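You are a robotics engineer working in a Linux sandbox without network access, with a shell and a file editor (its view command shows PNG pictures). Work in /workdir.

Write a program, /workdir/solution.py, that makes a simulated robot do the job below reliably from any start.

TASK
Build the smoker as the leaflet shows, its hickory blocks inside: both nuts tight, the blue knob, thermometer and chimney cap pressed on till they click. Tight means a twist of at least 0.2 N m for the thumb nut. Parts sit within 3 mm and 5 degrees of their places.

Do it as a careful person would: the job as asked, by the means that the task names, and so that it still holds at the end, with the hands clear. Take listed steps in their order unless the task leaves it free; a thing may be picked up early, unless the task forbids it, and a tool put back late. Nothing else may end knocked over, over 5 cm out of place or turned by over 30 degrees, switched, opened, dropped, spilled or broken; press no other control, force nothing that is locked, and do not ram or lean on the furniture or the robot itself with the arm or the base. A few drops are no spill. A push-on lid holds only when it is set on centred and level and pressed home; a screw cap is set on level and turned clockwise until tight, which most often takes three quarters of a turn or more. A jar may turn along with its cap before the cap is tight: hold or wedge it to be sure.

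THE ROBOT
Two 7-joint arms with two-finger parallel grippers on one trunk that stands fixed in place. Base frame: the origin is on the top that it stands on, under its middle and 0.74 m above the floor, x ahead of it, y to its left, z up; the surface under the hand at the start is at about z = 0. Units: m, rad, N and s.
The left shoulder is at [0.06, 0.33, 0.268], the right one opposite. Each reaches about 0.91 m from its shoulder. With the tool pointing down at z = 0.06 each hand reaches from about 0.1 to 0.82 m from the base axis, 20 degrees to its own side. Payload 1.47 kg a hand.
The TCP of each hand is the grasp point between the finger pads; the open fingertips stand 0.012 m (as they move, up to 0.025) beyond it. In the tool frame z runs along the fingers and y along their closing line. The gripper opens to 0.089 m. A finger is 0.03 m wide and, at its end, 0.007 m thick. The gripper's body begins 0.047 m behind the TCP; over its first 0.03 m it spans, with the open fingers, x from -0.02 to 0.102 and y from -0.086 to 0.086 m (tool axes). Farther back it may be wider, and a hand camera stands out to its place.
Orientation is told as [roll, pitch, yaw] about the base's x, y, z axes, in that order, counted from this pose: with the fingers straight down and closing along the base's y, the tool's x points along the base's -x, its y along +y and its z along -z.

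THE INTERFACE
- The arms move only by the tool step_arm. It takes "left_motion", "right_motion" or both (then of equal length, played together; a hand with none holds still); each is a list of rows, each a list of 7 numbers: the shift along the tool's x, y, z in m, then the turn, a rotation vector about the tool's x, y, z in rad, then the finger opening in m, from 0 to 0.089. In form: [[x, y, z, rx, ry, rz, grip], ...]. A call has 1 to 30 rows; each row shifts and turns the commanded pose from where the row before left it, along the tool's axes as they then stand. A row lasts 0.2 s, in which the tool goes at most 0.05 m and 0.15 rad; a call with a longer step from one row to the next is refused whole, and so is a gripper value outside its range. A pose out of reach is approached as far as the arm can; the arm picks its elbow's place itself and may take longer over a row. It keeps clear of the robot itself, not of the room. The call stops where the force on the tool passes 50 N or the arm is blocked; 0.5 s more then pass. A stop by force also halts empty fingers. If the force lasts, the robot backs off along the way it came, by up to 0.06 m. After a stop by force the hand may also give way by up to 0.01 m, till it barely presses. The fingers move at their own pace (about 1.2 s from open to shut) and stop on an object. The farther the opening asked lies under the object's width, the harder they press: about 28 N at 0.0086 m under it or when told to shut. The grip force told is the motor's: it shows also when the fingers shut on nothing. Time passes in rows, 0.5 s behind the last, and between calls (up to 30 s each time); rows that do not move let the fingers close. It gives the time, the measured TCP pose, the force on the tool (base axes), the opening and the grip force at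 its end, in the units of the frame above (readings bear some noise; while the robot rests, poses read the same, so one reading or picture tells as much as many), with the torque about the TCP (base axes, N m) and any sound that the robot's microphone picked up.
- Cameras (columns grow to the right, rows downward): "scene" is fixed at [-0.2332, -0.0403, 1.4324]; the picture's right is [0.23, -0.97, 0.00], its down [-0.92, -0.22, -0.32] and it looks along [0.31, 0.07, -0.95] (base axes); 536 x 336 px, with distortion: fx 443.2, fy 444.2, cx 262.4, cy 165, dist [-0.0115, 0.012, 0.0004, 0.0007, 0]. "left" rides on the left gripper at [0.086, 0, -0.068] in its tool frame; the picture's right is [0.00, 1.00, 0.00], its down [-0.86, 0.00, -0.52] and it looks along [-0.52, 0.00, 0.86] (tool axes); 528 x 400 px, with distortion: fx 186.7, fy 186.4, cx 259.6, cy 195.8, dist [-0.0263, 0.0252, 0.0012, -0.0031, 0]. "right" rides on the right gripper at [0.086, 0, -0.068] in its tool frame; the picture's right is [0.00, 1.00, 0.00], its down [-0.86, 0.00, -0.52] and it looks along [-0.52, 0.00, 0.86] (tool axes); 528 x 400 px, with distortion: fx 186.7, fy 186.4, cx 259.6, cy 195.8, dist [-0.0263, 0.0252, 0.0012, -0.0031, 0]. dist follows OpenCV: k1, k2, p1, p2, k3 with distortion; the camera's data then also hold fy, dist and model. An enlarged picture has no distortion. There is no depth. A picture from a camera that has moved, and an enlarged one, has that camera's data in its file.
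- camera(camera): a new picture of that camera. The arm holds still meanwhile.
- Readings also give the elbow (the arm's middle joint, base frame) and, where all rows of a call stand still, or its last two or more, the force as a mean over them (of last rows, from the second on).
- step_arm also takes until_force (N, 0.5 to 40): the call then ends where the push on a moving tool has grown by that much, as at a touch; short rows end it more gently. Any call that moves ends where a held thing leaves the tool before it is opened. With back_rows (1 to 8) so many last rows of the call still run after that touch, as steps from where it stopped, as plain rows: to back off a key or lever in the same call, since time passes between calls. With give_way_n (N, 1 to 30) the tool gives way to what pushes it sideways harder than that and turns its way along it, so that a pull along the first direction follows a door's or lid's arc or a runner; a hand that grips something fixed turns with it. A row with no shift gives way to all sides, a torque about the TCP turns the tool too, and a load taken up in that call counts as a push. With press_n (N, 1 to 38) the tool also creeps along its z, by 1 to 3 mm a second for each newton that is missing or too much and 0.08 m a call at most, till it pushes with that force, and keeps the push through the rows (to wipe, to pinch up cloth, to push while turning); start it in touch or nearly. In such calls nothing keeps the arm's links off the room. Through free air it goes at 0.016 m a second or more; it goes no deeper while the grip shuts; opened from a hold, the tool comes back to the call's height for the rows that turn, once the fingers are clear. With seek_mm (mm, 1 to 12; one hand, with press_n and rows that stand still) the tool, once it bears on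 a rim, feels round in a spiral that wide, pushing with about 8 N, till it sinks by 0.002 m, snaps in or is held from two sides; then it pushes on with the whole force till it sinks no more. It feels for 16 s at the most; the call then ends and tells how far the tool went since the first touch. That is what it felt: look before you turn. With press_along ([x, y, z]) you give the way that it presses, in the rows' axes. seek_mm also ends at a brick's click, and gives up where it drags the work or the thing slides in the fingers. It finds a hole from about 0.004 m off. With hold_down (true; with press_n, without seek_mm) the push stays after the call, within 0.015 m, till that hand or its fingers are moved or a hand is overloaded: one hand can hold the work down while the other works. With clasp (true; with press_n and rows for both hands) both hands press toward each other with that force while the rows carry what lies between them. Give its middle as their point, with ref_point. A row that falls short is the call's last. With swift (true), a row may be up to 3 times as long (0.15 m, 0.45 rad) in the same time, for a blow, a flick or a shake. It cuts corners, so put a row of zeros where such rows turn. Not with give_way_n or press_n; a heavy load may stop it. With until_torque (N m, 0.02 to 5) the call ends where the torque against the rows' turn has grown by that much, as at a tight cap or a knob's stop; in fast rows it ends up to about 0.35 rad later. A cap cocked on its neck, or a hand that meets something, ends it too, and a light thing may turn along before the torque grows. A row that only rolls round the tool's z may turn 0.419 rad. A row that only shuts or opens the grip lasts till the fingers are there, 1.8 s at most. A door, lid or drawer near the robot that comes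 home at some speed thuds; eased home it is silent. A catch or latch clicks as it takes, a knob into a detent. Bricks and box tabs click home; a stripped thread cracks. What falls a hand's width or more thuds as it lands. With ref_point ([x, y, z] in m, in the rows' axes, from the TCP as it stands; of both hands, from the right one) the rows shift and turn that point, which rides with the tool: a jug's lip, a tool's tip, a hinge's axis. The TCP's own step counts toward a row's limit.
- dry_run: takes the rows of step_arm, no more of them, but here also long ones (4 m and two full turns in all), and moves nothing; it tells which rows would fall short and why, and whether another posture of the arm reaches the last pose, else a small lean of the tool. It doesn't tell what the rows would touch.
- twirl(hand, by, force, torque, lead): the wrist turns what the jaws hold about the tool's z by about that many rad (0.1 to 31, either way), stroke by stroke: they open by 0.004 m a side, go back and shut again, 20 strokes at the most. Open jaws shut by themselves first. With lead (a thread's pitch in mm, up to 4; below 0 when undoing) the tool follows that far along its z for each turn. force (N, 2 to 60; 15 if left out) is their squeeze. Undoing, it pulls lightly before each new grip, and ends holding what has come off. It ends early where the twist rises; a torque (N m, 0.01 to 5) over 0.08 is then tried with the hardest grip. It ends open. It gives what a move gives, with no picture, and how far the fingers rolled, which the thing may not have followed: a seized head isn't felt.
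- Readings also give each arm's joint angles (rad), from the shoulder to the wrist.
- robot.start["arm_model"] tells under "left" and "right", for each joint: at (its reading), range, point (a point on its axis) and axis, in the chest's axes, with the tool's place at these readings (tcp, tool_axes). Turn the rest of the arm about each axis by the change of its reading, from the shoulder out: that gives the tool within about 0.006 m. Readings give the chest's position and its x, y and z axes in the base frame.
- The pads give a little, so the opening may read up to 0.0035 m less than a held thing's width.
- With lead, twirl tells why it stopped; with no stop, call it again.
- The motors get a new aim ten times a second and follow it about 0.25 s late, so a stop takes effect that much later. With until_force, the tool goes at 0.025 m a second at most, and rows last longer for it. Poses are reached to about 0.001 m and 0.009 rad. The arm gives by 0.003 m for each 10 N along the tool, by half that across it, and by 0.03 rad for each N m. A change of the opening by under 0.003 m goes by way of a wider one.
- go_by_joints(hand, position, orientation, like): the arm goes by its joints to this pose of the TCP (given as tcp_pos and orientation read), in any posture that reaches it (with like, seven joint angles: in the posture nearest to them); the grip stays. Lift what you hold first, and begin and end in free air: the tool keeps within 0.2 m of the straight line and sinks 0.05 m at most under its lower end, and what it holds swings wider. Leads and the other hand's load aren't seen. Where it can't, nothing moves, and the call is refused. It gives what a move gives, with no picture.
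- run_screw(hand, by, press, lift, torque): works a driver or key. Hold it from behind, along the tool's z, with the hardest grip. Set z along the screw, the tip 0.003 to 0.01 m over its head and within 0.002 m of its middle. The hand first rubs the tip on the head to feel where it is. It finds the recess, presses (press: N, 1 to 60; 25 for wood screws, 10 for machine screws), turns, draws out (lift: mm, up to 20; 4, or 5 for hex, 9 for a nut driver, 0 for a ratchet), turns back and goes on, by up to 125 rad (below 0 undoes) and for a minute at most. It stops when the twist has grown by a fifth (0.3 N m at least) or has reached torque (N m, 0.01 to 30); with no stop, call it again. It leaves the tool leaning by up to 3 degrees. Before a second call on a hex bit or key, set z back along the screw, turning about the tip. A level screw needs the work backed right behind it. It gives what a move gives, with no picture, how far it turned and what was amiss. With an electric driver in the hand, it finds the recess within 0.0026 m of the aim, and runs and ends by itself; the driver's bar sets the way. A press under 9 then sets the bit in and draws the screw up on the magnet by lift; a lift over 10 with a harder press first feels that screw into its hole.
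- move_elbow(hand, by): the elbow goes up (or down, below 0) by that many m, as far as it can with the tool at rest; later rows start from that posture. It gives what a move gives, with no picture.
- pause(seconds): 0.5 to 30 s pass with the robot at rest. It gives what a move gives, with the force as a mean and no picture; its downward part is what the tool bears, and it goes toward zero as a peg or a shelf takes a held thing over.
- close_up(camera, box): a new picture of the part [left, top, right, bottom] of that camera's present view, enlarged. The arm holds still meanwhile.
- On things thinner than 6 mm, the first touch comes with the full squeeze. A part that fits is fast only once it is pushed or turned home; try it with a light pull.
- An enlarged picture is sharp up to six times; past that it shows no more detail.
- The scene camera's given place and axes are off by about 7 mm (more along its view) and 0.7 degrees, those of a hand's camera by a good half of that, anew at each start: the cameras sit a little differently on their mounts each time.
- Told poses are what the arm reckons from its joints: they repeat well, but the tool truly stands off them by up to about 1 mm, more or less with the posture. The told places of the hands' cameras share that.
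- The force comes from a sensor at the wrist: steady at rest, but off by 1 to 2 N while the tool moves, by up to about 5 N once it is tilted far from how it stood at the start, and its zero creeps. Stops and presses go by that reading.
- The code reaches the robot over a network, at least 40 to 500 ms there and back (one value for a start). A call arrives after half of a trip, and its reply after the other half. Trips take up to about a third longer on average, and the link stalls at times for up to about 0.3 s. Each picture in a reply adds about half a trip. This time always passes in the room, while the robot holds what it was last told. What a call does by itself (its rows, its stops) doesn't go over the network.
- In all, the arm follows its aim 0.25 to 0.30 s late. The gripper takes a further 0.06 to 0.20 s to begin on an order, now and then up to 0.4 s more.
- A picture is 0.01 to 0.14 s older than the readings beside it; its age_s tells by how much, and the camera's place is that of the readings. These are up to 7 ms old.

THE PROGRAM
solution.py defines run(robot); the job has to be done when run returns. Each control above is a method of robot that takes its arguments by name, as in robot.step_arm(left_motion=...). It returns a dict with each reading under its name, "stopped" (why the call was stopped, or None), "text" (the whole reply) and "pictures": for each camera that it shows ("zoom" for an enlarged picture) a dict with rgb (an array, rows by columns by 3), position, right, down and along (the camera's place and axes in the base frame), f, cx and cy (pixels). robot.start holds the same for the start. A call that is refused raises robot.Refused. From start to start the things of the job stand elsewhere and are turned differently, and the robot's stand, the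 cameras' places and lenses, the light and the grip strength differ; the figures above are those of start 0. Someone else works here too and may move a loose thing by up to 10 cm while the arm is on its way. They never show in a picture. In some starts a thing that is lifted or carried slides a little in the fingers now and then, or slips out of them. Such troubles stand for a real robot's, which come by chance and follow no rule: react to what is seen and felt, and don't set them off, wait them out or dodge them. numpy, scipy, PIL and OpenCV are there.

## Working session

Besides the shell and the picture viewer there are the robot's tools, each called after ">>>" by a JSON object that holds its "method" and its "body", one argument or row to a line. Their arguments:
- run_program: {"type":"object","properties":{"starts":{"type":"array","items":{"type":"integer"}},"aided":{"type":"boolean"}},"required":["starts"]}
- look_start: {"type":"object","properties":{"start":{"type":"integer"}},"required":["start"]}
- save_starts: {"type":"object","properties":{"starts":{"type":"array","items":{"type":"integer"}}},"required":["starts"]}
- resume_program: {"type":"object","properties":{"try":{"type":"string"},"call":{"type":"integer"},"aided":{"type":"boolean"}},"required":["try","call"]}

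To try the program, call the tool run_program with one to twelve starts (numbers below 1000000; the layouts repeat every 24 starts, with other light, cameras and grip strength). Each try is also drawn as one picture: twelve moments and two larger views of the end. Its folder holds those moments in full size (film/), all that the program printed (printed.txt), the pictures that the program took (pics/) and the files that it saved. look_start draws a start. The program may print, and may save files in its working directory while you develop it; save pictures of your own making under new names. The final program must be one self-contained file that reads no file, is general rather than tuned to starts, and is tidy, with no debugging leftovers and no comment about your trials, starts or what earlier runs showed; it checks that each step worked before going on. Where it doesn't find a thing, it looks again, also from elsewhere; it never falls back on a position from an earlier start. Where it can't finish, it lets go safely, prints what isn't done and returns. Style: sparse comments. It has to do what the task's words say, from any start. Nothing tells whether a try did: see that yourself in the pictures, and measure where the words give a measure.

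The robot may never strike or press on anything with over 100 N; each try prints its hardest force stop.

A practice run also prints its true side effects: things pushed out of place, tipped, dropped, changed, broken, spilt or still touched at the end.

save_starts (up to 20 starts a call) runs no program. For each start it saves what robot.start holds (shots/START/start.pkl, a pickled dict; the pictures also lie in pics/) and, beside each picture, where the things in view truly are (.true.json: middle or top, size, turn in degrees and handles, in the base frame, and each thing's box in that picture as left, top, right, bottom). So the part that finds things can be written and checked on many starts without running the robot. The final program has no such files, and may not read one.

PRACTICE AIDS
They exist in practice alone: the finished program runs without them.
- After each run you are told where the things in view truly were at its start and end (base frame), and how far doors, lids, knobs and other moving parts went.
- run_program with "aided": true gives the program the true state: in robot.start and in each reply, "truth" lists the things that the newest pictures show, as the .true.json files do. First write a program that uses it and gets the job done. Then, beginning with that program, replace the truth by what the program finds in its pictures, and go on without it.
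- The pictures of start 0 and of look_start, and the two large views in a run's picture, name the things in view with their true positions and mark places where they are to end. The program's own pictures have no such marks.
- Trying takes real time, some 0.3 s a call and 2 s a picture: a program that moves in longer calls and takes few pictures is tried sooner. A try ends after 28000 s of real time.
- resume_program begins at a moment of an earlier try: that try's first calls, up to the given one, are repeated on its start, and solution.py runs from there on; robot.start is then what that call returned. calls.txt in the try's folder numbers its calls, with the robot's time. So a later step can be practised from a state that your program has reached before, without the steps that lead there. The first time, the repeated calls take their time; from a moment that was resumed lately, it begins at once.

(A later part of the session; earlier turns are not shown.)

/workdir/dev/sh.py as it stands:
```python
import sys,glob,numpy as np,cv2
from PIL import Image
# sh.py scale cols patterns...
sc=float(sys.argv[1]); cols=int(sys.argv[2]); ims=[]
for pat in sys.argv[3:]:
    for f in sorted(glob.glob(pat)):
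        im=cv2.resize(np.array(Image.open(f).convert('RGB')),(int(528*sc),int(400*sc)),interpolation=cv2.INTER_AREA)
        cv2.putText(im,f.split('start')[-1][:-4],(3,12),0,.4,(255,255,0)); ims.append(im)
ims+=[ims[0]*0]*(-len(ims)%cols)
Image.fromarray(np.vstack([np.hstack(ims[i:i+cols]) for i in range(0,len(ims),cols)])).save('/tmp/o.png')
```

>>> {"method": "run_program", "body": {
  "starts": [55,56,57,58,59,60,61,62,63,64]
}}

```text
start 55: the program ran to its end; ended at 1695 s after 844 calls; force stops 1, the hardest at 50 N; side effects: none; picture: runs/019_start55/film.png
truly, at the start (base frame, m): smoker firebox middle [0.288, 0.125, 0.024], turned -90.0 degrees; wood pan middle [0.421, 0.014, 0.009], turned -96.0 degrees; hickory block middle [0.181, -0.213, 0.014], turned 117.0 degrees; hickory block middle [0.278, -0.039, 0.014], turned 158.0 degrees; hickory block middle [0.188, -0.095, 0.014], turned 50.0 degrees; hickory block middle [0.295, 0.251, 0.014], turned -113.0 degrees; smoker body middle [0.498, -0.171, 0.035], turned 99.0 degrees; drip pan middle [0.505, 0.02, 0.015], turned -92.0 degrees; half grate middle [0.414, 0.485, 0.012], turned -89.0 degrees; half grate middle [0.431, 0.351, 0.012], turned -93.0 degrees; smoker lid middle [0.269, 0.436, 0.033], turned 93.0 degrees; handle spacer middle [0.585, 0.429, 0.01], turned -89.0 degrees; handle spacer middle [0.426, 0.138, 0.01], turned 156.0 degrees; wooden handle bar middle [0.318, -0.165, 0.006], turned 47.0 degrees; chimney pipe middle [0.478, 0.218, 0.028], turned -86.0 degrees; thumb nut middle [0.102, 0.207, 0.008], turned -68.0 degrees
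truly, at the end (base frame, m): smoker firebox middle [0.288, 0.125, 0.024], turned -90.0 degrees; wood pan middle [0.309, 0.124, 0.023], turned -90.0 degrees; hickory block middle [0.31, 0.138, 0.032], turned 90.0 degrees; hickory block middle [0.31, 0.168, 0.032], turned -89.0 degrees; smoker body middle [0.31, 0.125, 0.075], turned 90.0 degrees; drip pan middle [0.31, 0.125, 0.073], turned -90.0 degrees; half grate middle [0.31, 0.083, 0.102], turned -89.0 degrees; half grate middle [0.31, 0.166, 0.102], turned -90.0 degrees; smoker lid middle [0.309, 0.125, 0.136], turned -89.0 degrees; handle spacer middle [0.31, 0.089, 0.132], turned 179.0 degrees; handle spacer middle [0.309, 0.159, 0.132], turned 157.0 degrees; wooden handle bar middle [0.31, 0.125, 0.148], turned 91.0 degrees; chimney pipe middle [0.346, 0.061, 0.15], turned -115.0 degrees; thumb nut middle [0.31, 0.09, 0.161], turned -36.0 degrees; thumb nut middle [0.309, 0.16, 0.161], turned 68.0 degrees; chimney cap middle [0.346, 0.061, 0.185], turned 150.0 degrees
the block is not where it was
the block is not where it was
the left arm was stopped: stopped in row 8 (left hand): the force on the tool passed its limit at 50 N (the readings are from after the stop); the commanded pose is now the measured one
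the body does not go into its place
the body does not go into its place
the drip pan does not go into its place
The smoker is built.

start 56: the program ran to its end; ended at 1070 s after 503 calls; force stops 0; side effects: none; picture: runs/019_start56/film.png
truly, at the start (base frame, m): smoker firebox middle [0.288, 0.325, 0.024], turned -90.0 degrees; wood pan middle [0.418, 0.28, 0.009], turned 90.0 degrees; hickory block middle [0.106, 0.148, 0.014], turned -139.0 degrees; hickory block middle [0.597, 0.03, 0.014], turned -71.0 degrees; hickory block middle [0.264, 0.013, 0.014], turned -75.0 degrees; hickory block middle [0.127, 0.028, 0.014], turned -15.0 degrees; smoker body middle [0.42, 0.022, 0.035], turned -92.0 degrees; drip pan middle [0.491, 0.228, 0.015], turned -91.0 degrees; half grate middle [0.395, 0.667, 0.012], turned -82.0 degrees; half grate middle [0.419, 0.495, 0.012], turned -92.0 degrees; smoker lid middle [0.173, 0.626, 0.033], turned 7.0 degrees; handle spacer middle [0.401, 0.392, 0.01], turned -120.0 degrees; handle spacer middle [0.525, 0.372, 0.01], turned 143.0 degrees; wooden handle bar middle [0.33, -0.011, 0.006], turned -91.0 degrees; chimney pipe middle [0.083, 0.466, 0.028], turned 158.0 degrees; thumb nut middle [0.447, 0.414, 0.008], turned -110.0 degrees
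truly, at the end (base frame, m): smoker firebox middle [0.288, 0.325, 0.024], turned -90.0 degrees; wood pan middle [0.31, 0.324, 0.023], turned 90.0 degrees; hickory block middle [0.31, 0.278, 0.032], turned -90.0 degrees; hickory block middle [0.31, 0.339, 0.032], turned -91.0 degrees; smoker body middle [0.309, 0.326, 0.075], turned -90.0 degrees; drip pan middle [0.31, 0.325, 0.073], turned -90.0 degrees; half grate middle [0.31, 0.283, 0.102], turned -90.0 degrees; half grate middle [0.309, 0.368, 0.102], turned -90.0 degrees; smoker lid middle [0.31, 0.325, 0.136], turned -90.0 degrees; handle spacer middle [0.31, 0.36, 0.132], turned -114.0 degrees; handle spacer middle [0.31, 0.289, 0.132], turned -37.0 degrees; wooden handle bar middle [0.31, 0.324, 0.148], turned -90.0 degrees; chimney pipe middle [0.345, 0.26, 0.15], turned 68.0 degrees; thumb nut middle [0.31, 0.36, 0.161], turned -50.0 degrees; thumb nut middle [0.309, 0.29, 0.161], turned 71.0 degrees; chimney cap middle [0.345, 0.26, 0.185], turned -96.0 degrees
the drip pan does not go into its place
The smoker is built.

start 57: the program ran to its end; ended at 1022 s after 467 calls; force stops 0; side effects: none; picture: runs/019_start57/film.png
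truly, at the start (base frame, m): smoker firebox middle [0.292, 0.241, 0.024], turned -90.0 degrees; wood pan middle [0.43, 0.135, 0.009], turned -90.0 degrees; hickory block middle [0.222, -0.048, 0.014], turned -124.0 degrees; hickory block middle [0.267, 0.015, 0.014], turned -31.0 degrees; hickory block middle [0.14, 0.09, 0.014], turned -73.0 degrees; hickory block middle [0.261, 0.085, 0.014], turned 52.0 degrees; smoker body middle [0.406, -0.081, 0.035], turned -91.0 degrees; drip pan middle [0.506, 0.116, 0.015], turned -89.0 degrees; half grate middle [0.43, 0.569, 0.012], turned -77.0 degrees; half grate middle [0.387, 0.441, 0.012], turned -106.0 degrees; smoker lid middle [0.203, 0.559, 0.033], turned 161.0 degrees; handle spacer middle [0.187, 0.393, 0.01], turned 26.0 degrees; handle spacer middle [0.118, 0.152, 0.01], turned 130.0 degrees; wooden handle bar middle [0.362, 0.081, 0.006], turned -104.0 degrees; chimney pipe middle [0.493, 0.376, 0.028], turned 143.0 degrees; thumb nut middle [0.519, 0.468, 0.008], turned 49.0 degrees
truly, at the end (base frame, m): smoker firebox middle [0.292, 0.241, 0.024], turned -90.0 degrees; wood pan middle [0.314, 0.242, 0.023], turned -91.0 degrees; hickory block middle [0.315, 0.289, 0.032], turned 89.0 degrees; smoker body middle [0.313, 0.242, 0.075], turned -90.0 degrees; drip pan middle [0.313, 0.243, 0.073], turned -91.0 degrees; half grate middle [0.313, 0.2, 0.102], turned -90.0 degrees; half grate middle [0.314, 0.284, 0.102], turned -90.0 degrees; smoker lid middle [0.313, 0.241, 0.136], turned -90.0 degrees; handle spacer middle [0.314, 0.276, 0.132], turned 7.0 degrees; wooden handle bar middle [0.313, 0.241, 0.148], turned -90.0 degrees; chimney pipe middle [0.349, 0.178, 0.15], turned 83.0 degrees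; thumb nut middle [0.313, 0.206, 0.161], turned -106.0 degrees; thumb nut middle [0.313, 0.276, 0.161], turned -4.0 degrees; chimney cap middle [0.349, 0.178, 0.185], turned -49.0 degrees; dial thermometer middle [0.278, 0.302, 0.132], turned -114.0 degrees; air knob middle [0.226, 0.242, 0.03], turned -152.0 degrees
the fingers missed the knob
The smoker is built.

start 58: the program ran to its end; ended at 1058 s after 444 calls; force stops 0; side effects: none; picture: runs/019_start58/film.png
truly, at the start (base frame, m): smoker firebox middle [0.272, 0.074, 0.024], turned -105.0 degrees; wood pan middle [0.433, -0.085, 0.009], turned -89.0 degrees; hickory block middle [0.09, -0.169, 0.014], turned -64.0 degrees; hickory block middle [0.165, -0.126, 0.014], turned 41.0 degrees; hickory block middle [0.305, -0.068, 0.014], turned 107.0 degrees; hickory block middle [0.473, 0.054, 0.014], turned -21.0 degrees; smoker body middle [0.432, -0.276, 0.035], turned -86.0 degrees; drip pan middle [0.513, -0.082, 0.015], turned -92.0 degrees; half grate middle [0.425, 0.36, 0.012], turned -90.0 degrees; half grate middle [0.486, 0.241, 0.012], turned 178.0 degrees; smoker lid middle [0.244, 0.301, 0.033], turned -156.0 degrees; handle spacer middle [0.424, 0.013, 0.01], turned 139.0 degrees; handle spacer middle [0.127, 0.163, 0.01], turned -20.0 degrees; wooden handle bar middle [0.207, -0.213, 0.006], turned -55.0 degrees; chimney pipe middle [0.424, 0.138, 0.028], turned 41.0 degrees; thumb nut middle [0.42, 0.073, 0.008], turned -71.0 degrees
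truly, at the end (base frame, m): smoker firebox middle [0.272, 0.074, 0.024], turned -105.0 degrees; wood pan middle [0.293, 0.069, 0.023], turned -105.0 degrees; hickory block middle [0.297, 0.083, 0.032], turned -105.0 degrees; smoker body middle [0.293, 0.069, 0.075], turned -105.0 degrees; drip pan middle [0.293, 0.069, 0.073], turned -105.0 degrees; half grate middle [0.283, 0.028, 0.102], turned -106.0 degrees; half grate middle [0.305, 0.109, 0.102], turned -105.0 degrees; smoker lid middle [0.293, 0.068, 0.136], turned -105.0 degrees; handle spacer middle [0.302, 0.102, 0.132], turned 155.0 degrees; wooden handle bar middle [0.292, 0.068, 0.148], turned -105.0 degrees; chimney pipe middle [0.311, -0.003, 0.15], turned -3.0 degrees; thumb nut middle [0.302, 0.102, 0.161], turned -168.0 degrees; thumb nut middle [0.284, 0.035, 0.161], turned -132.0 degrees; chimney cap middle [0.311, -0.003, 0.185], turned -2.0 degrees; dial thermometer middle [0.273, 0.136, 0.132], turned -111.0 degrees; air knob middle [0.208, 0.091, 0.03], turned 110.0 degrees
The smoker is built.

start 59: the program ran to its end; ended at 1088 s after 527 calls; force stops 0; side effects: none; picture: runs/019_start59/film.png
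truly, at the start (base frame, m): smoker firebox middle [0.299, 0.146, 0.024], turned -91.0 degrees; wood pan middle [0.43, 0.035, 0.009], turned -90.0 degrees; hickory block middle [0.081, 0.036, 0.014], turned -76.0 degrees; hickory block middle [0.335, -0.009, 0.014], turned 166.0 degrees; hickory block middle [0.137, -0.024, 0.014], turned 133.0 degrees; hickory block middle [0.094, 0.162, 0.014], turned -160.0 degrees; smoker body middle [0.562, -0.196, 0.035], turned -171.0 degrees; drip pan middle [0.513, 0.025, 0.015], turned -90.0 degrees; half grate middle [0.508, 0.483, 0.012], turned 129.0 degrees; half grate middle [0.484, 0.341, 0.012], turned -103.0 degrees; smoker lid middle [0.261, 0.401, 0.033], turned -91.0 degrees; handle spacer middle [0.179, 0.248, 0.01], turned 120.0 degrees; handle spacer middle [0.517, 0.243, 0.01], turned -18.0 degrees; wooden handle bar middle [0.304, -0.127, 0.006], turned -75.0 degrees; chimney pipe middle [0.237, -0.01, 0.028], turned -30.0 degrees; thumb nut middle [0.137, 0.413, 0.008], turned 119.0 degrees
truly, at the end (base frame, m): smoker firebox middle [0.299, 0.146, 0.024], turned -91.0 degrees; wood pan middle [0.321, 0.145, 0.023], turned -91.0 degrees; hickory block middle [0.322, 0.191, 0.032], turned 89.0 degrees; smoker body middle [0.319, 0.147, 0.075], turned 89.0 degrees; drip pan middle [0.319, 0.147, 0.073], turned -92.0 degrees; half grate middle [0.32, 0.104, 0.102], turned 89.0 degrees; half grate middle [0.32, 0.189, 0.102], turned 89.0 degrees; smoker lid middle [0.319, 0.147, 0.136], turned -91.0 degrees; handle spacer middle [0.319, 0.181, 0.132], turned 172.0 degrees; handle spacer middle [0.318, 0.111, 0.132], turned 90.0 degrees; wooden handle bar middle [0.318, 0.146, 0.148], turned -91.0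 degrees; chimney pipe middle [0.353, 0.083, 0.15], turned -18.0 degrees; thumb nut middle [0.318, 0.112, 0.161], turned 41.0 degrees; thumb nut middle [0.319, 0.182, 0.161], turned -89.0 degrees; chimney cap middle [0.353, 0.083, 0.185], turned 120.0 degrees; dial thermometer middle [0.284, 0.208, 0.133], turned 156.0 degrees
the block is not where it was
the body slipped out of the fingers
The smoker is built.

start 60: the program ran to its end; ended at 993 s after 437 calls; force stops 0; side effects: none; picture: runs/019_start60/film.png
truly, at the start (base frame, m): smoker firebox middle [0.299, 0.04, 0.024], turned -89.0 degrees; wood pan middle [0.437, -0.095, 0.009], turned -88.0 degrees; hickory block middle [0.242, -0.344, 0.014], turned 47.0 degrees; hickory block middle [0.083, -0.189, 0.014], turned -144.0 degrees; hickory block middle [0.219, -0.119, 0.014], turned -95.0 degrees; hickory block middle [0.561, -0.257, 0.014], turned 15.0 degrees; smoker body middle [0.415, -0.288, 0.035], turned -88.0 degrees; drip pan middle [0.521, -0.088, 0.015], turned -91.0 degrees; half grate middle [0.443, 0.38, 0.012], turned -161.0 degrees; half grate middle [0.482, 0.238, 0.012], turned 9.0 degrees; smoker lid middle [0.27, 0.321, 0.033], turned -89.0 degrees; handle spacer middle [0.416, 0.078, 0.01], turned 58.0 degrees; handle spacer middle [0.43, 0.148, 0.01], turned -44.0 degrees; wooden handle bar middle [0.291, -0.276, 0.006], turned 2.0 degrees; chimney pipe middle [0.381, 0.259, 0.028], turned 152.0 degrees; thumb nut middle [0.174, 0.227, 0.008], turned -169.0 degrees
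truly, at the end (base frame, m): smoker firebox middle [0.299, 0.04, 0.024], turned -89.0 degrees; wood pan middle [0.321, 0.039, 0.023], turned -89.0 degrees; smoker body middle [0.32, 0.041, 0.075], turned -89.0 degrees; drip pan middle [0.32, 0.04, 0.073], turned -89.0 degrees; half grate middle [0.322, -0.001, 0.102], turned -88.0 degrees; half grate middle [0.32, 0.082, 0.102], turned 91.0 degrees; smoker lid middle [0.32, 0.04, 0.136], turned -89.0 degrees; handle spacer middle [0.32, 0.074, 0.132], turned 24.0 degrees; handle spacer middle [0.321, 0.005, 0.132], turned -66.0 degrees; wooden handle bar middle [0.32, 0.039, 0.148], turned -88.0 degrees; chimney pipe middle [0.358, -0.024, 0.15], turned 122.0 degrees; thumb nut middle [0.321, 0.005, 0.161], turned 118.0 degrees; thumb nut middle [0.32, 0.075, 0.161], turned 18.0 degrees; chimney cap middle [0.358, -0.024, 0.185], turned 161.0 degrees; dial thermometer middle [0.283, 0.099, 0.132], turned -61.0 degrees; air knob middle [0.233, 0.038, 0.03], turned 124.0 degrees
The smoker is built.

start 61: the program ran to its end; ended at 515 s after 340 calls; force stops 0; side effects: none; picture: runs/019_start61/film.png
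truly, at the start (base frame, m): smoker firebox middle [0.27, 0.028, 0.024], turned -93.0 degrees; wood pan middle [0.422, -0.055, 0.009], turned -104.0 degrees; hickory block middle [0.117, -0.165, 0.014], turned 73.0 degrees; hickory block middle [0.082, -0.085, 0.014], turned 139.0 degrees; hickory block middle [0.304, -0.25, 0.014], turned 16.0 degrees; hickory block middle [0.279, -0.174, 0.014], turned 130.0 degrees; smoker body middle [0.56, -0.338, 0.035], turned -2.0 degrees; drip pan middle [0.512, -0.047, 0.015], turned -93.0 degrees; half grate middle [0.425, 0.412, 0.012], turned 40.0 degrees; half grate middle [0.486, 0.194, 0.012], turned -175.0 degrees; smoker lid middle [0.245, 0.363, 0.033], turned 4.0 degrees; handle spacer middle [0.172, 0.147, 0.01], turned -176.0 degrees; wooden handle bar middle [0.163, -0.253, 0.006], turned 157.0 degrees; chimney pipe middle [0.444, 0.085, 0.028], turned 114.0 degrees; thumb nut middle [0.298, 0.16, 0.008], turned 113.0 degrees; thumb nut middle [0.241, 0.254, 0.008], turned 65.0 degrees
truly, at the end (base frame, m): smoker firebox middle [0.27, 0.028, 0.024], turned -93.0 degrees; wood pan middle [0.292, 0.027, 0.023], turned -93.0 degrees; smoker body middle [0.292, 0.027, 0.075], turned 87.0 degrees; drip pan middle [0.293, 0.027, 0.073], turned -93.0 degrees; half grate middle [0.29, -0.016, 0.102], turned 87.0 degrees; half grate middle [0.295, 0.07, 0.102], turned 87.0 degrees; smoker lid middle [0.292, 0.027, 0.136], turned -93.0 degrees; handle spacer middle [0.294, 0.063, 0.132], turned -145.0 degrees; handle spacer middle [0.089, 0.184, 0.008], turned 89.0 degrees; wooden handle bar middle [0.163, -0.253, 0.006], turned 157.0 degrees; chimney pipe middle [0.444, 0.085, 0.028], turned 114.0 degrees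; thumb nut middle [0.298, 0.16, 0.008], turned 113.0 degrees; thumb nut middle [0.241, 0.254, 0.008], turned 65.0 degrees; chimney cap middle [0.257, -0.105, 0.015], turned -172.0 degrees; dial thermometer middle [0.381, -0.171, 0.01], turned -94.0 degrees; air knob middle [0.204, 0.031, 0.03], turned 160.0 degrees
the spacer slipped out of the fingers
Stopped: no spacer was found. Not fitted: spacer, bar, nut, nut, thermometer, pipe, cap.

start 62: the program ran to its end; ended at 1128 s after 502 calls; force stops 0; side effects: none; picture: runs/019_start62/film.png
truly, at the start (base frame, m): smoker firebox middle [0.288, 0.025, 0.024], turned -90.0 degrees; wood pan middle [0.431, -0.078, 0.009], turned -94.0 degrees; hickory block middle [0.203, -0.122, 0.014], turned -109.0 degrees; hickory block middle [0.11, -0.221, 0.014], turned 103.0 degrees; hickory block middle [0.139, 0.092, 0.014], turned 156.0 degrees; hickory block middle [0.351, -0.159, 0.014], turned -93.0 degrees; smoker body middle [0.528, -0.271, 0.035], turned 7.0 degrees; drip pan middle [0.517, -0.102, 0.015], turned -82.0 degrees; half grate middle [0.443, 0.409, 0.012], turned 45.0 degrees; half grate middle [0.464, 0.274, 0.012], turned -101.0 degrees; smoker lid middle [0.268, 0.308, 0.033], turned -86.0 degrees; handle spacer middle [0.13, 0.218, 0.01], turned 61.0 degrees; handle spacer middle [0.087, 0.046, 0.01], turned 167.0 degrees; wooden handle bar middle [0.199, -0.337, 0.006], turned -28.0 degrees; chimney pipe middle [0.147, 0.275, 0.028], turned 171.0 degrees; thumb nut middle [0.273, 0.151, 0.008], turned -109.0 degrees
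truly, at the end (base frame, m): smoker firebox middle [0.288, 0.025, 0.024], turned -90.0 degrees; wood pan middle [0.31, 0.024, 0.023], turned -90.0 degrees; smoker body middle [0.309, 0.024, 0.075], turned -90.0 degrees; drip pan middle [0.309, 0.024, 0.073], turned -90.0 degrees; half grate middle [0.31, -0.019, 0.102], turned 90.0 degrees; half grate middle [0.31, 0.066, 0.102], turned -90.0 degrees; smoker lid middle [0.309, 0.023, 0.136], turned -90.0 degrees; handle spacer middle [0.31, -0.012, 0.132], turned 54.0 degrees; handle spacer middle [0.309, 0.058, 0.132], turned -134.0 degrees; wooden handle bar middle [0.309, 0.024, 0.148], turned 91.0 degrees; chimney pipe middle [0.346, -0.041, 0.15], turned 149.0 degrees; thumb nut middle [0.31, -0.012, 0.161], turned 6.0 degrees; thumb nut middle [0.309, 0.058, 0.161], turned -10.0 degrees; chimney cap middle [0.346, -0.041, 0.185], turned -117.0 degrees; dial thermometer middle [0.273, 0.083, 0.132], turned 68.0 degrees; air knob middle [0.222, 0.025, 0.03], turned -72.0 degrees
the right arm found no way
the lid does not sit right in the fingers
The smoker is built.

start 63: the program ran to its end; ended at 292 s after 165 calls; force stops 0; side effects: none; picture: runs/019_start63/film.png
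truly, at the start (base frame, m): smoker firebox middle [0.298, -0.069, 0.024], turned -89.0 degrees; wood pan middle [0.427, -0.125, 0.009], turned -90.0 degrees; hickory block middle [0.07, -0.177, 0.014], turned -148.0 degrees; hickory block middle [0.289, -0.2, 0.014], turned -164.0 degrees; hickory block middle [0.066, -0.074, 0.014], turned 113.0 degrees; hickory block middle [0.266, -0.365, 0.014], turned 157.0 degrees; smoker body middle [0.583, -0.301, 0.035], turned 12.0 degrees; drip pan middle [0.505, -0.064, 0.015], turned -90.0 degrees; half grate middle [0.343, 0.315, 0.012], turned -77.0 degrees; half grate middle [0.492, 0.18, 0.012], turned -10.0 degrees; smoker lid middle [0.141, 0.188, 0.033], turned 3.0 degrees; handle spacer middle [0.289, 0.099, 0.01], turned -107.0 degrees; handle spacer middle [0.115, 0.017, 0.01], turned 161.0 degrees; wooden handle bar middle [0.383, -0.244, 0.006], turned 3.0 degrees; chimney pipe middle [0.385, 0.175, 0.028], turned -18.0 degrees; thumb nut middle [0.538, 0.328, 0.008], turned -56.0 degrees
truly, at the end (base frame, m): smoker firebox middle [0.298, -0.069, 0.024], turned -89.0 degrees; wood pan middle [0.427, -0.125, 0.009], turned -90.0 degrees; hickory block middle [0.07, -0.177, 0.014], turned -148.0 degrees; hickory block middle [0.289, -0.2, 0.014], turned -164.0 degrees; hickory block middle [0.066, -0.074, 0.014], turned 113.0 degrees; hickory block middle [0.266, -0.365, 0.014], turned 157.0 degrees; smoker body middle [0.583, -0.301, 0.035], turned 12.0 degrees; drip pan middle [0.505, -0.064, 0.015], turned -90.0 degrees; half grate middle [0.343, 0.315, 0.012], turned -77.0 degrees; half grate middle [0.492, 0.18, 0.012], turned -10.0 degrees; smoker lid middle [0.141, 0.188, 0.033], turned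 3.0 degrees; handle spacer middle [0.289, 0.099, 0.01], turned -107.0 degrees; handle spacer middle [0.115, 0.017, 0.01], turned 161.0 degrees; wooden handle bar middle [0.383, -0.244, 0.006], turned 3.0 degrees; chimney pipe middle [0.385, 0.175, 0.028], turned -18.0 degrees; thumb nut middle [0.538, 0.328, 0.008], turned -56.0 degrees
the left arm was stopped: stopped in row 2 (left hand): the force on the tool changed by as much as was asked; the commanded pose now lies on the row's line, as far along as the tool got
the right arm was stopped: stopped in row 2 (right hand): the force on the tool changed by as much as was asked; the commanded pose now lies on the row's line, as far along as the tool got
the right arm was stopped: stopped in row 2 (right hand): the force on the tool changed by as much as was asked; the commanded pose now lies on the row's line, as far along as the tool got
the left arm was stopped: stopped in row 2 (left hand): the force on the tool changed by as much as was asked; the commanded pose now lies on the row's line, as far along as the tool got
the right arm was stopped: stopped in row 2 (right hand): the force on the tool changed by as much as was asked; the commanded pose now lies on the row's line, as far along as the tool got
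the left arm was stopped: stopped in row 2 (left hand): the force on the tool changed by as much as was asked; the commanded pose now lies on the row's line, as far along as the tool got
the left arm was stopped: stopped in row 2 (left hand): the force on the tool changed by as much as was asked; the commanded pose now lies on the row's line, as far along as the tool got
Stopped: the wood pan could not be fitted. Not fitted: wood pan, block, block, block, block, body, drip pan, grate, grate, lid, spacer, spacer, bar, nut, nut, thermometer, pipe, cap.

start 64: the program ran to its end; ended at 802 s after 542 calls; force stops 0; side effects: none; picture: runs/019_start64/film.png
truly, at the start (base frame, m): smoker firebox middle [0.295, 0.023, 0.024], turned -94.0 degrees; wood pan middle [0.43, -0.065, 0.009], turned -90.0 degrees; hickory block middle [0.229, -0.243, 0.014], turned 137.0 degrees; hickory block middle [0.294, -0.307, 0.014], turned -83.0 degrees; hickory block middle [0.317, -0.114, 0.014], turned -86.0 degrees; hickory block middle [0.108, 0.134, 0.014], turned 138.0 degrees; smoker body middle [0.426, -0.261, 0.035], turned -91.0 degrees; drip pan middle [0.505, -0.059, 0.015], turned -93.0 degrees; half grate middle [0.519, 0.381, 0.012], turned 93.0 degrees; half grate middle [0.452, 0.272, 0.012], turned 82.0 degrees; smoker lid middle [0.212, 0.321, 0.033], turned -89.0 degrees; handle spacer middle [0.382, 0.389, 0.01], turned 108.0 degrees; wooden handle bar middle [0.065, -0.163, 0.006], turned -66.0 degrees; chimney pipe middle [0.443, 0.153, 0.028], turned 4.0 degrees; thumb nut middle [0.112, 0.216, 0.008], turned -158.0 degrees; thumb nut middle [0.359, 0.229, 0.008], turned 127.0 degrees
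truly, at the end (base frame, m): smoker firebox middle [0.295, 0.023, 0.024], turned -94.0 degrees; wood pan middle [0.431, -0.07, 0.009], turned -89.0 degrees; hickory block middle [0.229, -0.243, 0.014], turned 137.0 degrees; hickory block middle [0.294, -0.307, 0.014], turned -83.0 degrees; hickory block middle [0.317, -0.114, 0.014], turned -86.0 degrees; hickory block middle [0.108, 0.134, 0.014], turned 138.0 degrees; smoker body middle [0.426, -0.261, 0.035], turned -91.0 degrees; drip pan middle [0.505, -0.059, 0.015], turned -93.0 degrees; half grate middle [0.519, 0.381, 0.012], turned 93.0 degrees; half grate middle [0.452, 0.272, 0.012], turned 82.0 degrees; smoker lid middle [0.212, 0.321, 0.033], turned -89.0 degrees; handle spacer middle [0.382, 0.389, 0.01], turned 108.0 degrees; handle spacer middle [0.115, -0.017, 0.01], turned 179.0 degrees; wooden handle bar middle [0.065, -0.163, 0.006], turned -66.0 degrees; chimney pipe middle [0.443, 0.153, 0.028], turned 4.0 degrees; thumb nut middle [0.112, 0.216, 0.008], turned -158.0 degrees
the knob does not go into its place
the knob does not go into its place
the knob does not go into its place
the knob does not go into its place
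the knob does not go into its place
the knob does not go into its place
the knob does not go into its place
Stopped: the knob could not be fitted. Not fitted: knob, wood pan, block, block, block, block, body, drip pan, grate, grate, lid, spacer, spacer, bar, nut, nut, thermometer, pipe, cap.
```

```bash
cd /workdir; grep -a calibration runs/019*/log.txt | cut -c6-170 | sed 's/  */ /g'; dev/lg 019_start63 0 2 170 | head -40
```

```text
019_start55/log.txt:[36 53 105] calibration right firebox [ 2.1 1. -0.8 -1.1 5.7 -0.5] [ 309.6 126. -0. 0. -0. -1576.9] [0.55 0.53 0.44 0.57]
019_start55/log.txt:[49 84 180] calibration left firebox [ 3.1 1. 0.6 -4.6 -2.2 -2.5] [ 310.8 126.4 -0. 0. -0. -1567. ] [0.7 0.73 0.7 0.7 ]
019_start56/log.txt:[36 50 106] calibration right body [ 0.8 0.2 3.6 0.9 4.2 -6.2] [ 420. 21.6 0. 0. -0. 1540.2] [0.6 0.63 0.62 0.65]
019_start56/log.txt:[52 76 165] calibration left wood pan [ 0.2 -2.2 3.5 -9.3 6.9 8.5] [ 417.7 279.5 0. -0. -0. 1572.1] [0.69 0.66 0.73 0.7 ]
019_start57/log.txt:[37 46 91] calibration right firebox [ -2.5 -1.5 3.1 -4.8 -10.2 4.9] [ 313. 241.6 -0. 0. -0. -1587.4] [0.64 0.63 0.67 0.7 
019_start57/log.txt:[52 74 154] calibration left wood pan [ 1.1 1.9 1. -1.4 1. 9.7] [ 428.8 135.4 0. 0. -0. 1568.4] [0.75 0.72 0.74 0.81]
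019_start58/log.txt:[36 52 107] calibration right firebox [ 2.4 2.4 -7.4 0.3 -4.4 7.7] [ 293. 67.5 0. 0. -0. -1836.2] [0.74 0.77 0.71 0.73]
019_start58/log.txt:[45 77 153] calibration left firebox [-1.8 -1.7 4.9 4.2 7.2 4.6] [ 292.5 67.3 0. 0. -0. -1831.8] [0.7 0.72 0.7 0.72]
019_start59/log.txt:[37 47 98] calibration right firebox [-0.2 0.1 -0.1 -9.7 0.2 -2.2] [ 319.3 145. -0. 0. -0. -1593.2] [0.64 0.64 0.58 0.65]
019_start59/log.txt:[50 75 167] calibration left firebox [ 0.8 0.4 -4. -11.7 -2.7 5.4] [ 319.3 145.3 -0. 0. -0. -1592.3] [0.66 0.63 0.7 0.63
019_start60/log.txt:[36 47 102] calibration right firebox [-1.2 -1.4 11.3 -3.4 -3.3 2. ] [ 321.6 39.8 0. 0. -0. -1547.7] [0.61 0.57 0.52 0.64]
019_start60/log.txt:[45 70 138] calibration left firebox [-1.2 3.7 3. 4.9 -2.6 2.8] [ 321.8 39.8 0. 0. -0. -1549.6] [0.7 0.75 0.68 0.74]
019_start61/log.txt:[36 48 97] calibration right firebox [ 3.8 -3.4 -0.2 2.5 -3.6 -4.4] [ 290.3 26.3 -0. -0. 0. -1619.3] [0.7 0.71 0.65 0.71]
019_start61/log.txt:[45 71 164] calibration left firebox [ -2.5 -4.1 -11. 1.6 4.9 8. ] [ 291.1 26.6 -0. -0. 0. -1619.2] [0.71 0.72 0.76 0.73
019_start62/log.txt:[36 51 110] calibration right firebox [-1.7 -0.9 3.1 -4.9 -4.2 -3.6] [ 311.1 24.9 0. -0. 0. -1569.7] [0.68 0.69 0.68 0.7 ]
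019_start62/log.txt:[45 75 156] calibration left firebox [-3.3 -2.5 -0.4 -1.2 -1.1 -4.3] [ 311.2 25. 0. -0. 0. -1569.2] [0.7 0.69 0.7 0.73]
019_start63/log.txt:[36 53 113] calibration right firebox [ 1.3 1.1 -0.7 -1.8 4.2 8.1] [ 318.7 -70.3 -0. 0. -0. -1562.7] [0.56 0.61 0.61 0.62]
019_start63/log.txt:[46 82 177] calibration left firebox [-0.9 -3.3 0.2 -1.5 2.5 -1.1] [ 318.9 -68.9 -0. 0. -0. -1560.6] [0.64 0.63 0.69 0.7 ]
019_start64/log.txt:[36 49 106] calibration right firebox [ 0.8 -2.8 9.2 -16.3 0.4 0.9] [ 316.2 22.4 0. -0. 0. 1497.1] [0.6 0.62 0.58 0.71]
019_start64/log.txt:[45 73 161] calibration left firebox [ -1.8 1.8 -10.8 -2.7 3. -1.4] [ 316.4 21.8 0. -0. 0. 1501.4] [0.66 0.6 0.62 0.63]
 STEP 0
 PLAN knob [0.266, -0.276] left lean 0 w 0.026 direct 1.036 2.159
 fit001_measure_knob [ 1.49 -1.28 0. 0. -0. -0. ] sup 0.752 col 0.034
 gripped 25.7 [ 0.1 -0.3 0.2]
 fit002_load_knob [ 0.8 -0.52 -0. -0. -0. 0. ] sup 0.752 0.796 [ 1.6 -0.5 -0.5 -0. -36.5 0. ] y -0.428
 SLID [-1.1 -0.1 1.7 0. 85.5 -0. ]
 fit003_load_knob [-1.1 -0.1 1.8 0. 85.5 0. ] sup 0.753 0.802 [-0.3 -0.1 1.2 0. 48.9 0. ] y -0.506
 fit004_smoker_firebox [ 0.46 0.95 0. -0. 0. -0.62] sup 0.663 0.663 0.663
 touch 5 [ 0.4 -0.3 0.4 1. 3.5 0.1] [ 1. -1.7 -1.7] ['heard: snap', ': F']
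 fit005_measure_knob [-0.99 0.11 0. -0. 0. 0. ] sup 0.786 col 1.345
 STEP 1
 PLAN wood pan [0.426, -0.126] left lean 0 w 0.054 direct 29.397 2.123
 fit006_measure_wood_pan [ 1.55 -0.8 0. 0. -0. 1.83] sup 0.805 col 0.025
 TROUBLE the left arm was stopped: : the force on the tool changed by as much as was asked; the commanded pose now lies on the row's line, as far along as the tool got ['
 search drip pan 1.40 bar 1.38 wood pan 1.42 thermometer 1.32 cap 1.57 block 1.32 body 1.08 | rest bar 0.71 | missing []
 PLAN wood pan [0.426, -0.125] right lean 0 w 0.054 direct 32.228 2.146
 fit008_measure_wood_pan [-0.4 0.5 -0. 0. -0. 3.9] sup 0.782 col 0.212
 TROUBLE the right arm was stopped: : the force on the tool changed by as much as was asked; the commanded pose now lies on the row's line, as far along as the tool got [
 search drip pan 1.42 bar 1.32 wood pan 1.41 cap 1.58 thermometer 1.31 block 1.32 | rest | missing []
 PLAN wood pan [0.426, -0.125] right lean 0 w 0.054 direct 32.105 2.146
 fit010_measure_wood_pan [ 0.29 -0.61 0. 0. -0. 1.09] sup 0.77 col 0.042
 TROUBLE the right arm was stopped: : the force on the tool changed by as much as was asked; the commanded pose now lies on the row's line, as far along as the tool got [
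 search drip pan 1.39 bar 1.34 wood pan 1.41 cap 1.58 thermometer 1.34 block 1.29 body 1.02 | rest block 0.73 bar 0.70 | missing []
 PLAN wood pan [0.426, -0.125] left lean 0 w 0.054 direct 33.462 2.123
 fit012_measure_wood_pan [-0.8 0.5 -0. 0. 0. 5.1] sup 0.835 col 0.216
 TROUBLE the left arm was stopped: : the force on the tool changed by as much as was asked; the commanded pose now lies on the row's line, as far along as the tool got ['
 search drip pan 1.43 bar 1.35 wood pan 1.42 thermometer 1.35 cap 1.57 block 1.33 body 1.02 | rest bar 0.73 | missing []
 PLAN wood pan [0.426, -0.125] right lean -10 w 0.054 direct 39.299 2.188
 fit014_measure_wood_pan [ 0.2 0.6 0. 0. -0. 3.2] sup 0.752 col 0.287
 TROUBLE the right arm was stopped: : the force on the tool changed by as much as was asked; the commanded pose now lies on the row's line, as far along as the tool got [
 search drip pan 1.39 bar 1.38 wood pan 1.41 thermometer 1.32 cap 1.58 block 1.33 | rest block 0.74 | missing []
 PLAN wood pan [0.426, -0.125] left lean 10 w 0.054 direct 38.792 2.211
 fit016_measure_wood_pan [ 1.2 -1. 0. 0. -0. 2.8] sup 0.815 col 0.028
 TROUBLE the left arm was stopped: : the force on the tool changed by as much as was asked; the commanded pose now lies on the row's line, as far along as the tool got ['
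 search drip pan 1.42 bar 1.37 wood pan 1.41 cap 1.60 thermometer 1.36 block 1.34 body 1.07 | rest | missing []
 PLAN wood pan [0.426, -0.125] left lean -10 w 0.054 direct 41.322 2.174
 fit018_measure_wood_pan [-0.8 0.5 -0. -0. 0. 4.6] sup 0.791 col 0.289
 TROUBLE the left arm was stopped: : the force on the tool changed by as much as was asked; the commanded pose now lies on the row's line, as far along as the tool got ['
 search drip pan 1.43 bar 1.28 wood pan 1.39 thermometer 1.33 cap 1.60 block 1.29 body 1.01 | rest block 0.74 | missing []
 GAVE UP the wood pan could not be fitted
```

```bash
cd /workdir && dev/lg 019_start64 0 2 230 | head -44
```

```text
 STEP 0
 PLAN knob [0.578, -0.162] right lean 0 w 0.026 direct 0.002 2.048
 fit001_measure_knob [-0.74 0.38 -0. 0. -0. 0. ] sup 0.709 col 0.04
 gripped 25.7 [0.2 0.5 0.5]
 fit002_load_knob [ 0.63 0.45 -0. 0. 0. -0. ] sup 0.777 0.807 [ 1.2 0.4 -0.7 0. 7.5 -0. ] y -0.047
 fit003_load_knob [-0.15 0.13 -0. -0. -0. -0. ] sup 0.737 0.781 [ 0.6 0. -0.6 0. -13.2 0. ] y 0.086
 fit004_smoker_firebox [ 0.29 0.54 0. 0. -0. -0.76] sup 0.462 0.462 0.462
 touch 5 [-0. -0.3 -5.2 -0. 2. 4.7] [ 0.3 0.4 -0.3] []
 touch 8 [-0. -0.4 -6. -0. 2. 4.7] [0.4 0.1 0. ] []
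 touch 16 [-0.3 -0.4 -7.3 2. 2. 4.7] [0. 0.2 1.8] []
 touch 26 [ 0.3 -0.3 -11.1 -0. 2. 4.7] [0.2 0.4 0.2] []
 fit005_load_knob [ 0.03 -0.03 -0. -0. -0. -0. ] sup 0.753 0.788 [ 0.3 -0.1 -0.6 -0. 43.4 -0. ] y 0.054
 fit006_smoker_firebox [ 0.13 0.04 0. -0. -0. 0.27] sup 0.535 0.535 0.535
 touch 5 [-0.3 -0.6 -4.7 -0. 2. 4.5] [0.4 0.3 0.7] []
 touch 8 [-0.3 -0.4 -5.9 -0. 2. 4.5] [0.5 0.2 0.4] []
 touch 16 [ 0.1 -0.4 -8. 2. 2. 4.5] [ 0.4 0. -0.3] []
 touch 26 [ 0. -0.1 -11.3 2. 2. 4.5] [0.4 0.3 0.3] []
 fit007_load_knob [-0.04 0.05 -0. -0. -0. -0. ] sup 0.746 0.748 [ 0.3 -0.1 -0.5 0. 34.2 -0. ] y 0.106
 fit008_smoker_firebox [ 0.01 0.28 0. 0. -0. -0.46] sup 0.565 0.565 0.565
 touch 5 [-0.3 -0.1 -4.5 -0. 2. 4.9] [ 0.9 -0.2 0.3] []
 touch 8 [-0.1 0. -5.6 -0. 2. 4.9] [0.4 0.3 0.4] []
 touch 16 [-0.4 -0.2 -7.9 2. 2. 4.9] [0.6 0. 0.1] []
 touch 26 [ -0.3 -0.1 -11.6 2. 2. 4.9] [0.5 0.5 0.1] []
 fit009_load_knob [ 0.05 -0.11 -0. -0. -0. 0. ] sup 0.756 0.778 [ 0.3 -0.1 -0.6 -0. 46.4 -0. ] y -0.003
 fit010_smoker_firebox [-0.01 -0.04 0. -0. -0. -0.64] sup 0.562 0.562 0.562
 touch 5 [-0.2 0. -4.7 0. 2. -3.4] [0.3 0.4 0. ] []
 touch 8 [-0.3 -0.1 -6. 0. 2. -3.4] [0.3 0.6 0.1] []
 touch 16 [-0.4 -0.1 -8.2 0. 2. -3.4] [0.3 0.4 0.2] []
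 touch 26 [ -0. 0.2 -11.7 1. 2. -3.4] [0.2 0.2 0.3] []
 TROUBLE the knob does not go into its place [] [405.2 16.9 95. ]
 touch 5 [-0.9 -0.3 0.1 3. 0. -1. ] [0.8 0. 0.8] [': F']
 search drip pan 1.56 body 1.17 knob 1.50 wood pan 1.35 | rest | missing []
 PLAN knob [0.579, -0.162] left lean 10 w 0.026 direct 0.048 2.075
 fit012_measure_knob [-0.14 -0.4 -0. -0. -0. -0. ] sup 0.674 col 0.037
 gripped 25.7 [0.4 0. 0. ]
 fit013_load_knob [-0.54 -1.09 -0. -0. -0. 0. ] sup 0.719 0.813 [ 0.4 -1.1 -1.8 -0. 34.8 0. ] y -0.492
 fit014_load_knob [ 0.25 -0.06 -0. -0. -0. 0. ] sup 0.722 0.776 [ 1. 0. -1.5 -0. 9.8 -0. ] y -0.552
 fit015_smoker_firebox [-0.3 0.1 0. -0. 0. 3.2] sup 0.508 0.508 0.508
 touch 5 [-0.5 0.1 -5.6 2. 0. -0. ] [ 0.3 0. -0.3] []
 touch 8 [-0.6 0.2 -5.4 3.9 0. -0.4] [ 0.2 0.3 -0.3] []
 touch 16 [-0.8 0.5 -9. 3.9 0. -0.4] [ 0.1 -0.1 -0.2] []
 touch 26 [ -0.9 -0.4 -12.1 3.9 0. -0.4] [ 0.5 0.2 -0.2] []
 fit016_load_knob [ 0.01 0.08 -0. -0. -0. 0. ] sup 0.705 0.773 [ 0.7 0.1 -2.2 -0. 68.6 0. ] y -0.475
 fit017_smoker_firebox [ 0.19 -0.01 0. -0. 0. 0.1 ] sup 0.482 0.482 0.482
```

```bash
cd /workdir && grep -a TROUBLE runs/019_start63/log.txt | rev | cut -c1-30 | rev; python3 dev/sh.py 0.8 3 'runs/019_start63/fit006*.jpg' 'runs/019_start63/fit008*.jpg' 'runs/019_start64/fit004*.jpg'; dev/lg 019_start55 2 8 200 | grep -v 'load_block\|gripped\|measure_block\|smoker_wood' | head -70
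```

```text
 STEP 2
 PLAN block [0.296, 0.252] right lean 0 w 0.044 direct 0.369 2.34
 touch 5 [ 0.7 0.2 11.6 4. -2. -0.9] [ 0.4 -0.5 -0.5] [': F']
 seek [ 4. 0.3 -0. 5.7 18.1 24.3] [0.7 6.9 5.2] ['the right tool went since the first touch: [0.0002, -0.0046, 0.0001]']
 touch 5 [ 0.1 -0. 0.1 -0.8 -4.1 -9. ] [0.4 0.1 1. ] [': F']
 STEP 3
 PLAN block [0.277, -0.039] left lean 0 w 0.044 direct 0.069 2.275
 touch 5 [ 0.2 0.5 -0.1 -0. -3. -0.1] [0.1 0.1 0.7] [': F']
 STEP 4
 PLAN block [0.188, -0.095] left lean 0 w 0.044 direct 0.215 2.267
 touch 5 [ 0.06 0.13 -0.1 -0.01 -2. 0.03] [-0.2 0. 0.8] [': F']
 STEP 5
 PLAN block [0.646, 0.808] left lean 20 w 0.044 direct 20.093 2.487
 TROUBLE the block is not where it was [] [616.1 806.1 112.7]
 search | rest | missing ['body', 'block']
 search | rest | missing ['body', 'block']
 search lid 1.30 drip pan 1.25 grate 1.38 grate 1.34 pipe 1.47 thermometer 1.24 cap 1.72 nut 1.28 nut 1.38 spacer 1.42 spacer 1.48 block 0.91 | rest block 0.85 body 0.79 spacer 0.74 | missing ['body']
 PLAN block [0.651, 0.811] left lean -20 w 0.044 direct 22.432 2.732
 TROUBLE the block is not where it was [] [620.2 811.5 113.3]
 search | rest | missing ['body', 'block']
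 search | rest | missing ['body', 'block']
 search body 1.01 lid 1.29 drip pan 1.28 grate 1.36 grate 1.29 pipe 1.51 thermometer 1.27 cap 1.74 nut 1.31 nut 1.38 spacer 1.41 spacer 1.49 block 0.91 | rest block 0.85 spacer 0.71 | missing []
 PLAN block [0.656, 0.812] left lean 20 w 0.024 RELAY 25.354 0.053
 route room 0.336 0.861 3
 NOTE ['stops so far: 1, the hardest at 50 N', ': the force on the tool passed its limit at 50 N (the readings are from after the stop); the commanded pose is now the measured one']
 TROUBLE the left arm was stopped: : the force on the tool passed its limit at 50 N (the readings are from after the stop); the commanded pose is now the measured one ['stops so far: 1, the hardest at
 search | rest | missing ['block']
 search | rest | missing ['block']
 search body 1.01 lid 1.30 drip pan 1.24 grate 1.34 grate 1.31 pipe 1.57 thermometer 1.27 cap 1.76 nut 1.31 nut 1.38 spacer 1.42 spacer 1.45 block 0.86 | rest | missing []
 PLAN block [0.179, -0.213] right lean 20 w 0.044 direct 1.902 2.358
 touch 5 [ 0.6 0.7 -0.2 -0. 0. 4.1] [-0.1 -0.4 0.8] ['stops so far: 1, the hardest at 50 N', ': F']
 STEP 6
 PLAN body [0.497, -0.171] right lean 0 w 0.003 direct 0.001 0.099
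 fit046_measure_body [-0.1 0.4 0. -0. 0. 6.2] sup 0.549 col 0.073
 fit047_load_body [-1.21 0.71 0. -0. -0. 0.24] sup 0.558 0.751 [-0.9 0.5 0.8 -8.5 -4.3 -1.3] y -85.029
 fit048_load_body [ 0.1 0.7 -0. 0. -0. -11.7] sup 0.611 0.661 [ 0.4 0.7 -0.1 0.6 -4.6 -10.8] y -84.935
 fit049_smoker_firebox [ 0.2 1.4 0. -0. -0. 2.6] sup 0.449 0.544 0.518
 touch 5 [-1.1 0.9 3.3 4.9 5.1 -3.8] [ 0.8 2.7 -4.6] ['stops so far: 1, the hardest at 50 N', ': F']
 fit050_load_body [-0.02 0. 0. -0. 0. -1.74] sup 0.643 0.687 [ 0.6 1.4 1.3 5.4 -8.8 -1. ] y -84.959
 fit051_load_body [ 0. 0.16 -0. 0. -0. -0.7 ] sup 0.616 0.655 [ 0.7 -0.1 1.1 -9.8 -10.5 5.3] y -84.955
 fit052_smoker_firebox [ 0.2 0.2 0. -0. 0. 3.8] sup 0.444 0.537 0.495
 touch 5 [ 1. 0.9 7.1 2. 2. -0. ] [ 0.5 -0.6 -2.2] ['stops so far: 1, the hardest at 50 N', ': F']
 fit053_load_body [ 0.1 -0.3 -0. -0. -0. 3.8] sup 0.618 0.68 [ 0.7 -0.5 1.1 -9.9 -9.3 4.9] y -84.863
 fit054_load_body [-0.2 0.5 -0. -0. -0. -5.1] sup 0.645 0.668 [ 0.3 0.6 0.4 -1. -7.2 -3. ] y -85.013
 fit055_smoker_firebox [-0.1 0.2 0. -0. -0. -0.69] sup 0.442 0.535 0.517
 touch 5 [-0.6 1.3 5.3 -2.1 6. -5.7] [ 0.7 2.5 -3.3] ['stops so far: 1, the hardest at 50 N', ': F']
 fit056_load_body [ 0.1 -0.1 0. -0. 0. 2.4] sup 0.634 0.665 [ 0.8 -0. 1.8 -11.8 -11.3 2.2] y -84.95
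 fit057_load_body [ 0.1 -0.1 -0. -0. -0. 2. ] sup 0.61 0.641 [ 0.3 -0.3 0. -5.8 -4.9 1.6] y -84.876
 fit058_smoker_firebox [ 0.16 -0.36 0. -0. 0. 0.78] sup 0.462 0.554 0.525
 touch 5 [-1.3 0.6 4.7 -0.1 9. -6. ] [ 0.9 1.5 -2.8] ['stops so far: 1, the hardest at 50 N', ': F']
 fit059_load_body [ 0. -0.3 0. -0. 0. 2.6] sup 0.606 0.689 [ 0.5 -0.2 1.5 -14.7 -8.8 -1.1] y -84.866
 TROUBLE the body does not go into its place ['stops so far: 1, the hardest at 50 N'] [308.7 38.7 134.3]
 touch 5 [-0.1 0.2 0.7 5. 4. 0.1] [ 0.3 -0.3 -1.9] ['stops so far: 1, the hardest at 50 N', ': F']
 search drip pan 1.12 body 0.95 | rest | missing []
 PLAN body [0.495, -0.171] left lean 0 w 0.003 direct 0.094 0.045
 fit061_measure_body [-0.7 -1.6 0. -0. 0. 7.2] sup 0.691 col 0.208
 fit062_load_body [ 0.2 -0.1 0. -0. 0. 5.2] sup 0.702 0.776 [ 0.4 -0.4 1.1 1. -4.5 3.3] y 84.282
 fit063_load_body [-0.19 -0.31 0. -0. -0. 1.88] sup 0.673 0.789 [ 0.4 -0.5 -0.2 -3.1 -10.6 -0.6] y 84.472
 fit064_smoker_firebox [ 1.67 1.22 -0. 0. 0. 1.73] sup 0.49 0.593 0.454
 touch 5 [-0.9 -0.5 6. 0.1 8. -1.9] [ 0. -0.5 -1.6] ['stops so far: 1, the hardest at 50 N', ': F']
 fit065_load_body [ 0.2 0.4 0. 0. 0. -2.6] sup 0.641 0.801 [-0. -0.1 0.9 -2.1 2.6 -1.3] y 84.285
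 fit066_load_body [-0.1 -0.5 0. -0. -0. 2.4] sup 0.669 0.756 [ 0.7 -0.6 0. 0.3 -15.5 -0.1] y 84.407
 fit067_smoker_firebox [ 0.3 -0.4 -0. 0. 0. 3. ] sup 0.479 0.581 0.463
 touch 5 [-1.1 -0.9 4.2 -1.9 16. 2.9] [ 0.4 -1.4 -1.4] ['stops so far: 1, the hardest at 50 N', ': F']
 fit068_load_body [ 0.2 0.6 0. -0. 0. -2.4] sup 0.572 0.795 [-0.2 -0.2 1.7 -1.9 6.8 -3.8] y 84.164
 fit069_load_body [-0.29 -0.61 0. 0. -0. 1.92] sup 0.655 0.762 [ 0.5 -0.6 -0.1 1.4 -14.6 -0.5] y 84.455
 fit070_smoker_firebox [-0.17 0.09 -0. 0. 0. -1.38] sup 0.466 0.552 0.449
 touch 5 [-0.7 -0.5 5.6 -4. 7. 1.8] [ 0. -0.8 -1.5] ['stops so far: 1, the hardest at 50 N', ': F']
 fit071_load_body [ 0.22 0.52 0. -0. -0. -1.69] sup 0.623 0.819 [-0.1 0.2 0.9 1.4 4.5 -1.6] y 84.239
 fit072_load_body [-0.15 -0.53 0. 0. 0. 1.54] sup 0.655 0.758 [ 0.4 -0.5 -0.2 0.4 -10.7 0.2] y 84.382bash: rev: command not found
bash: rev: command not found
```

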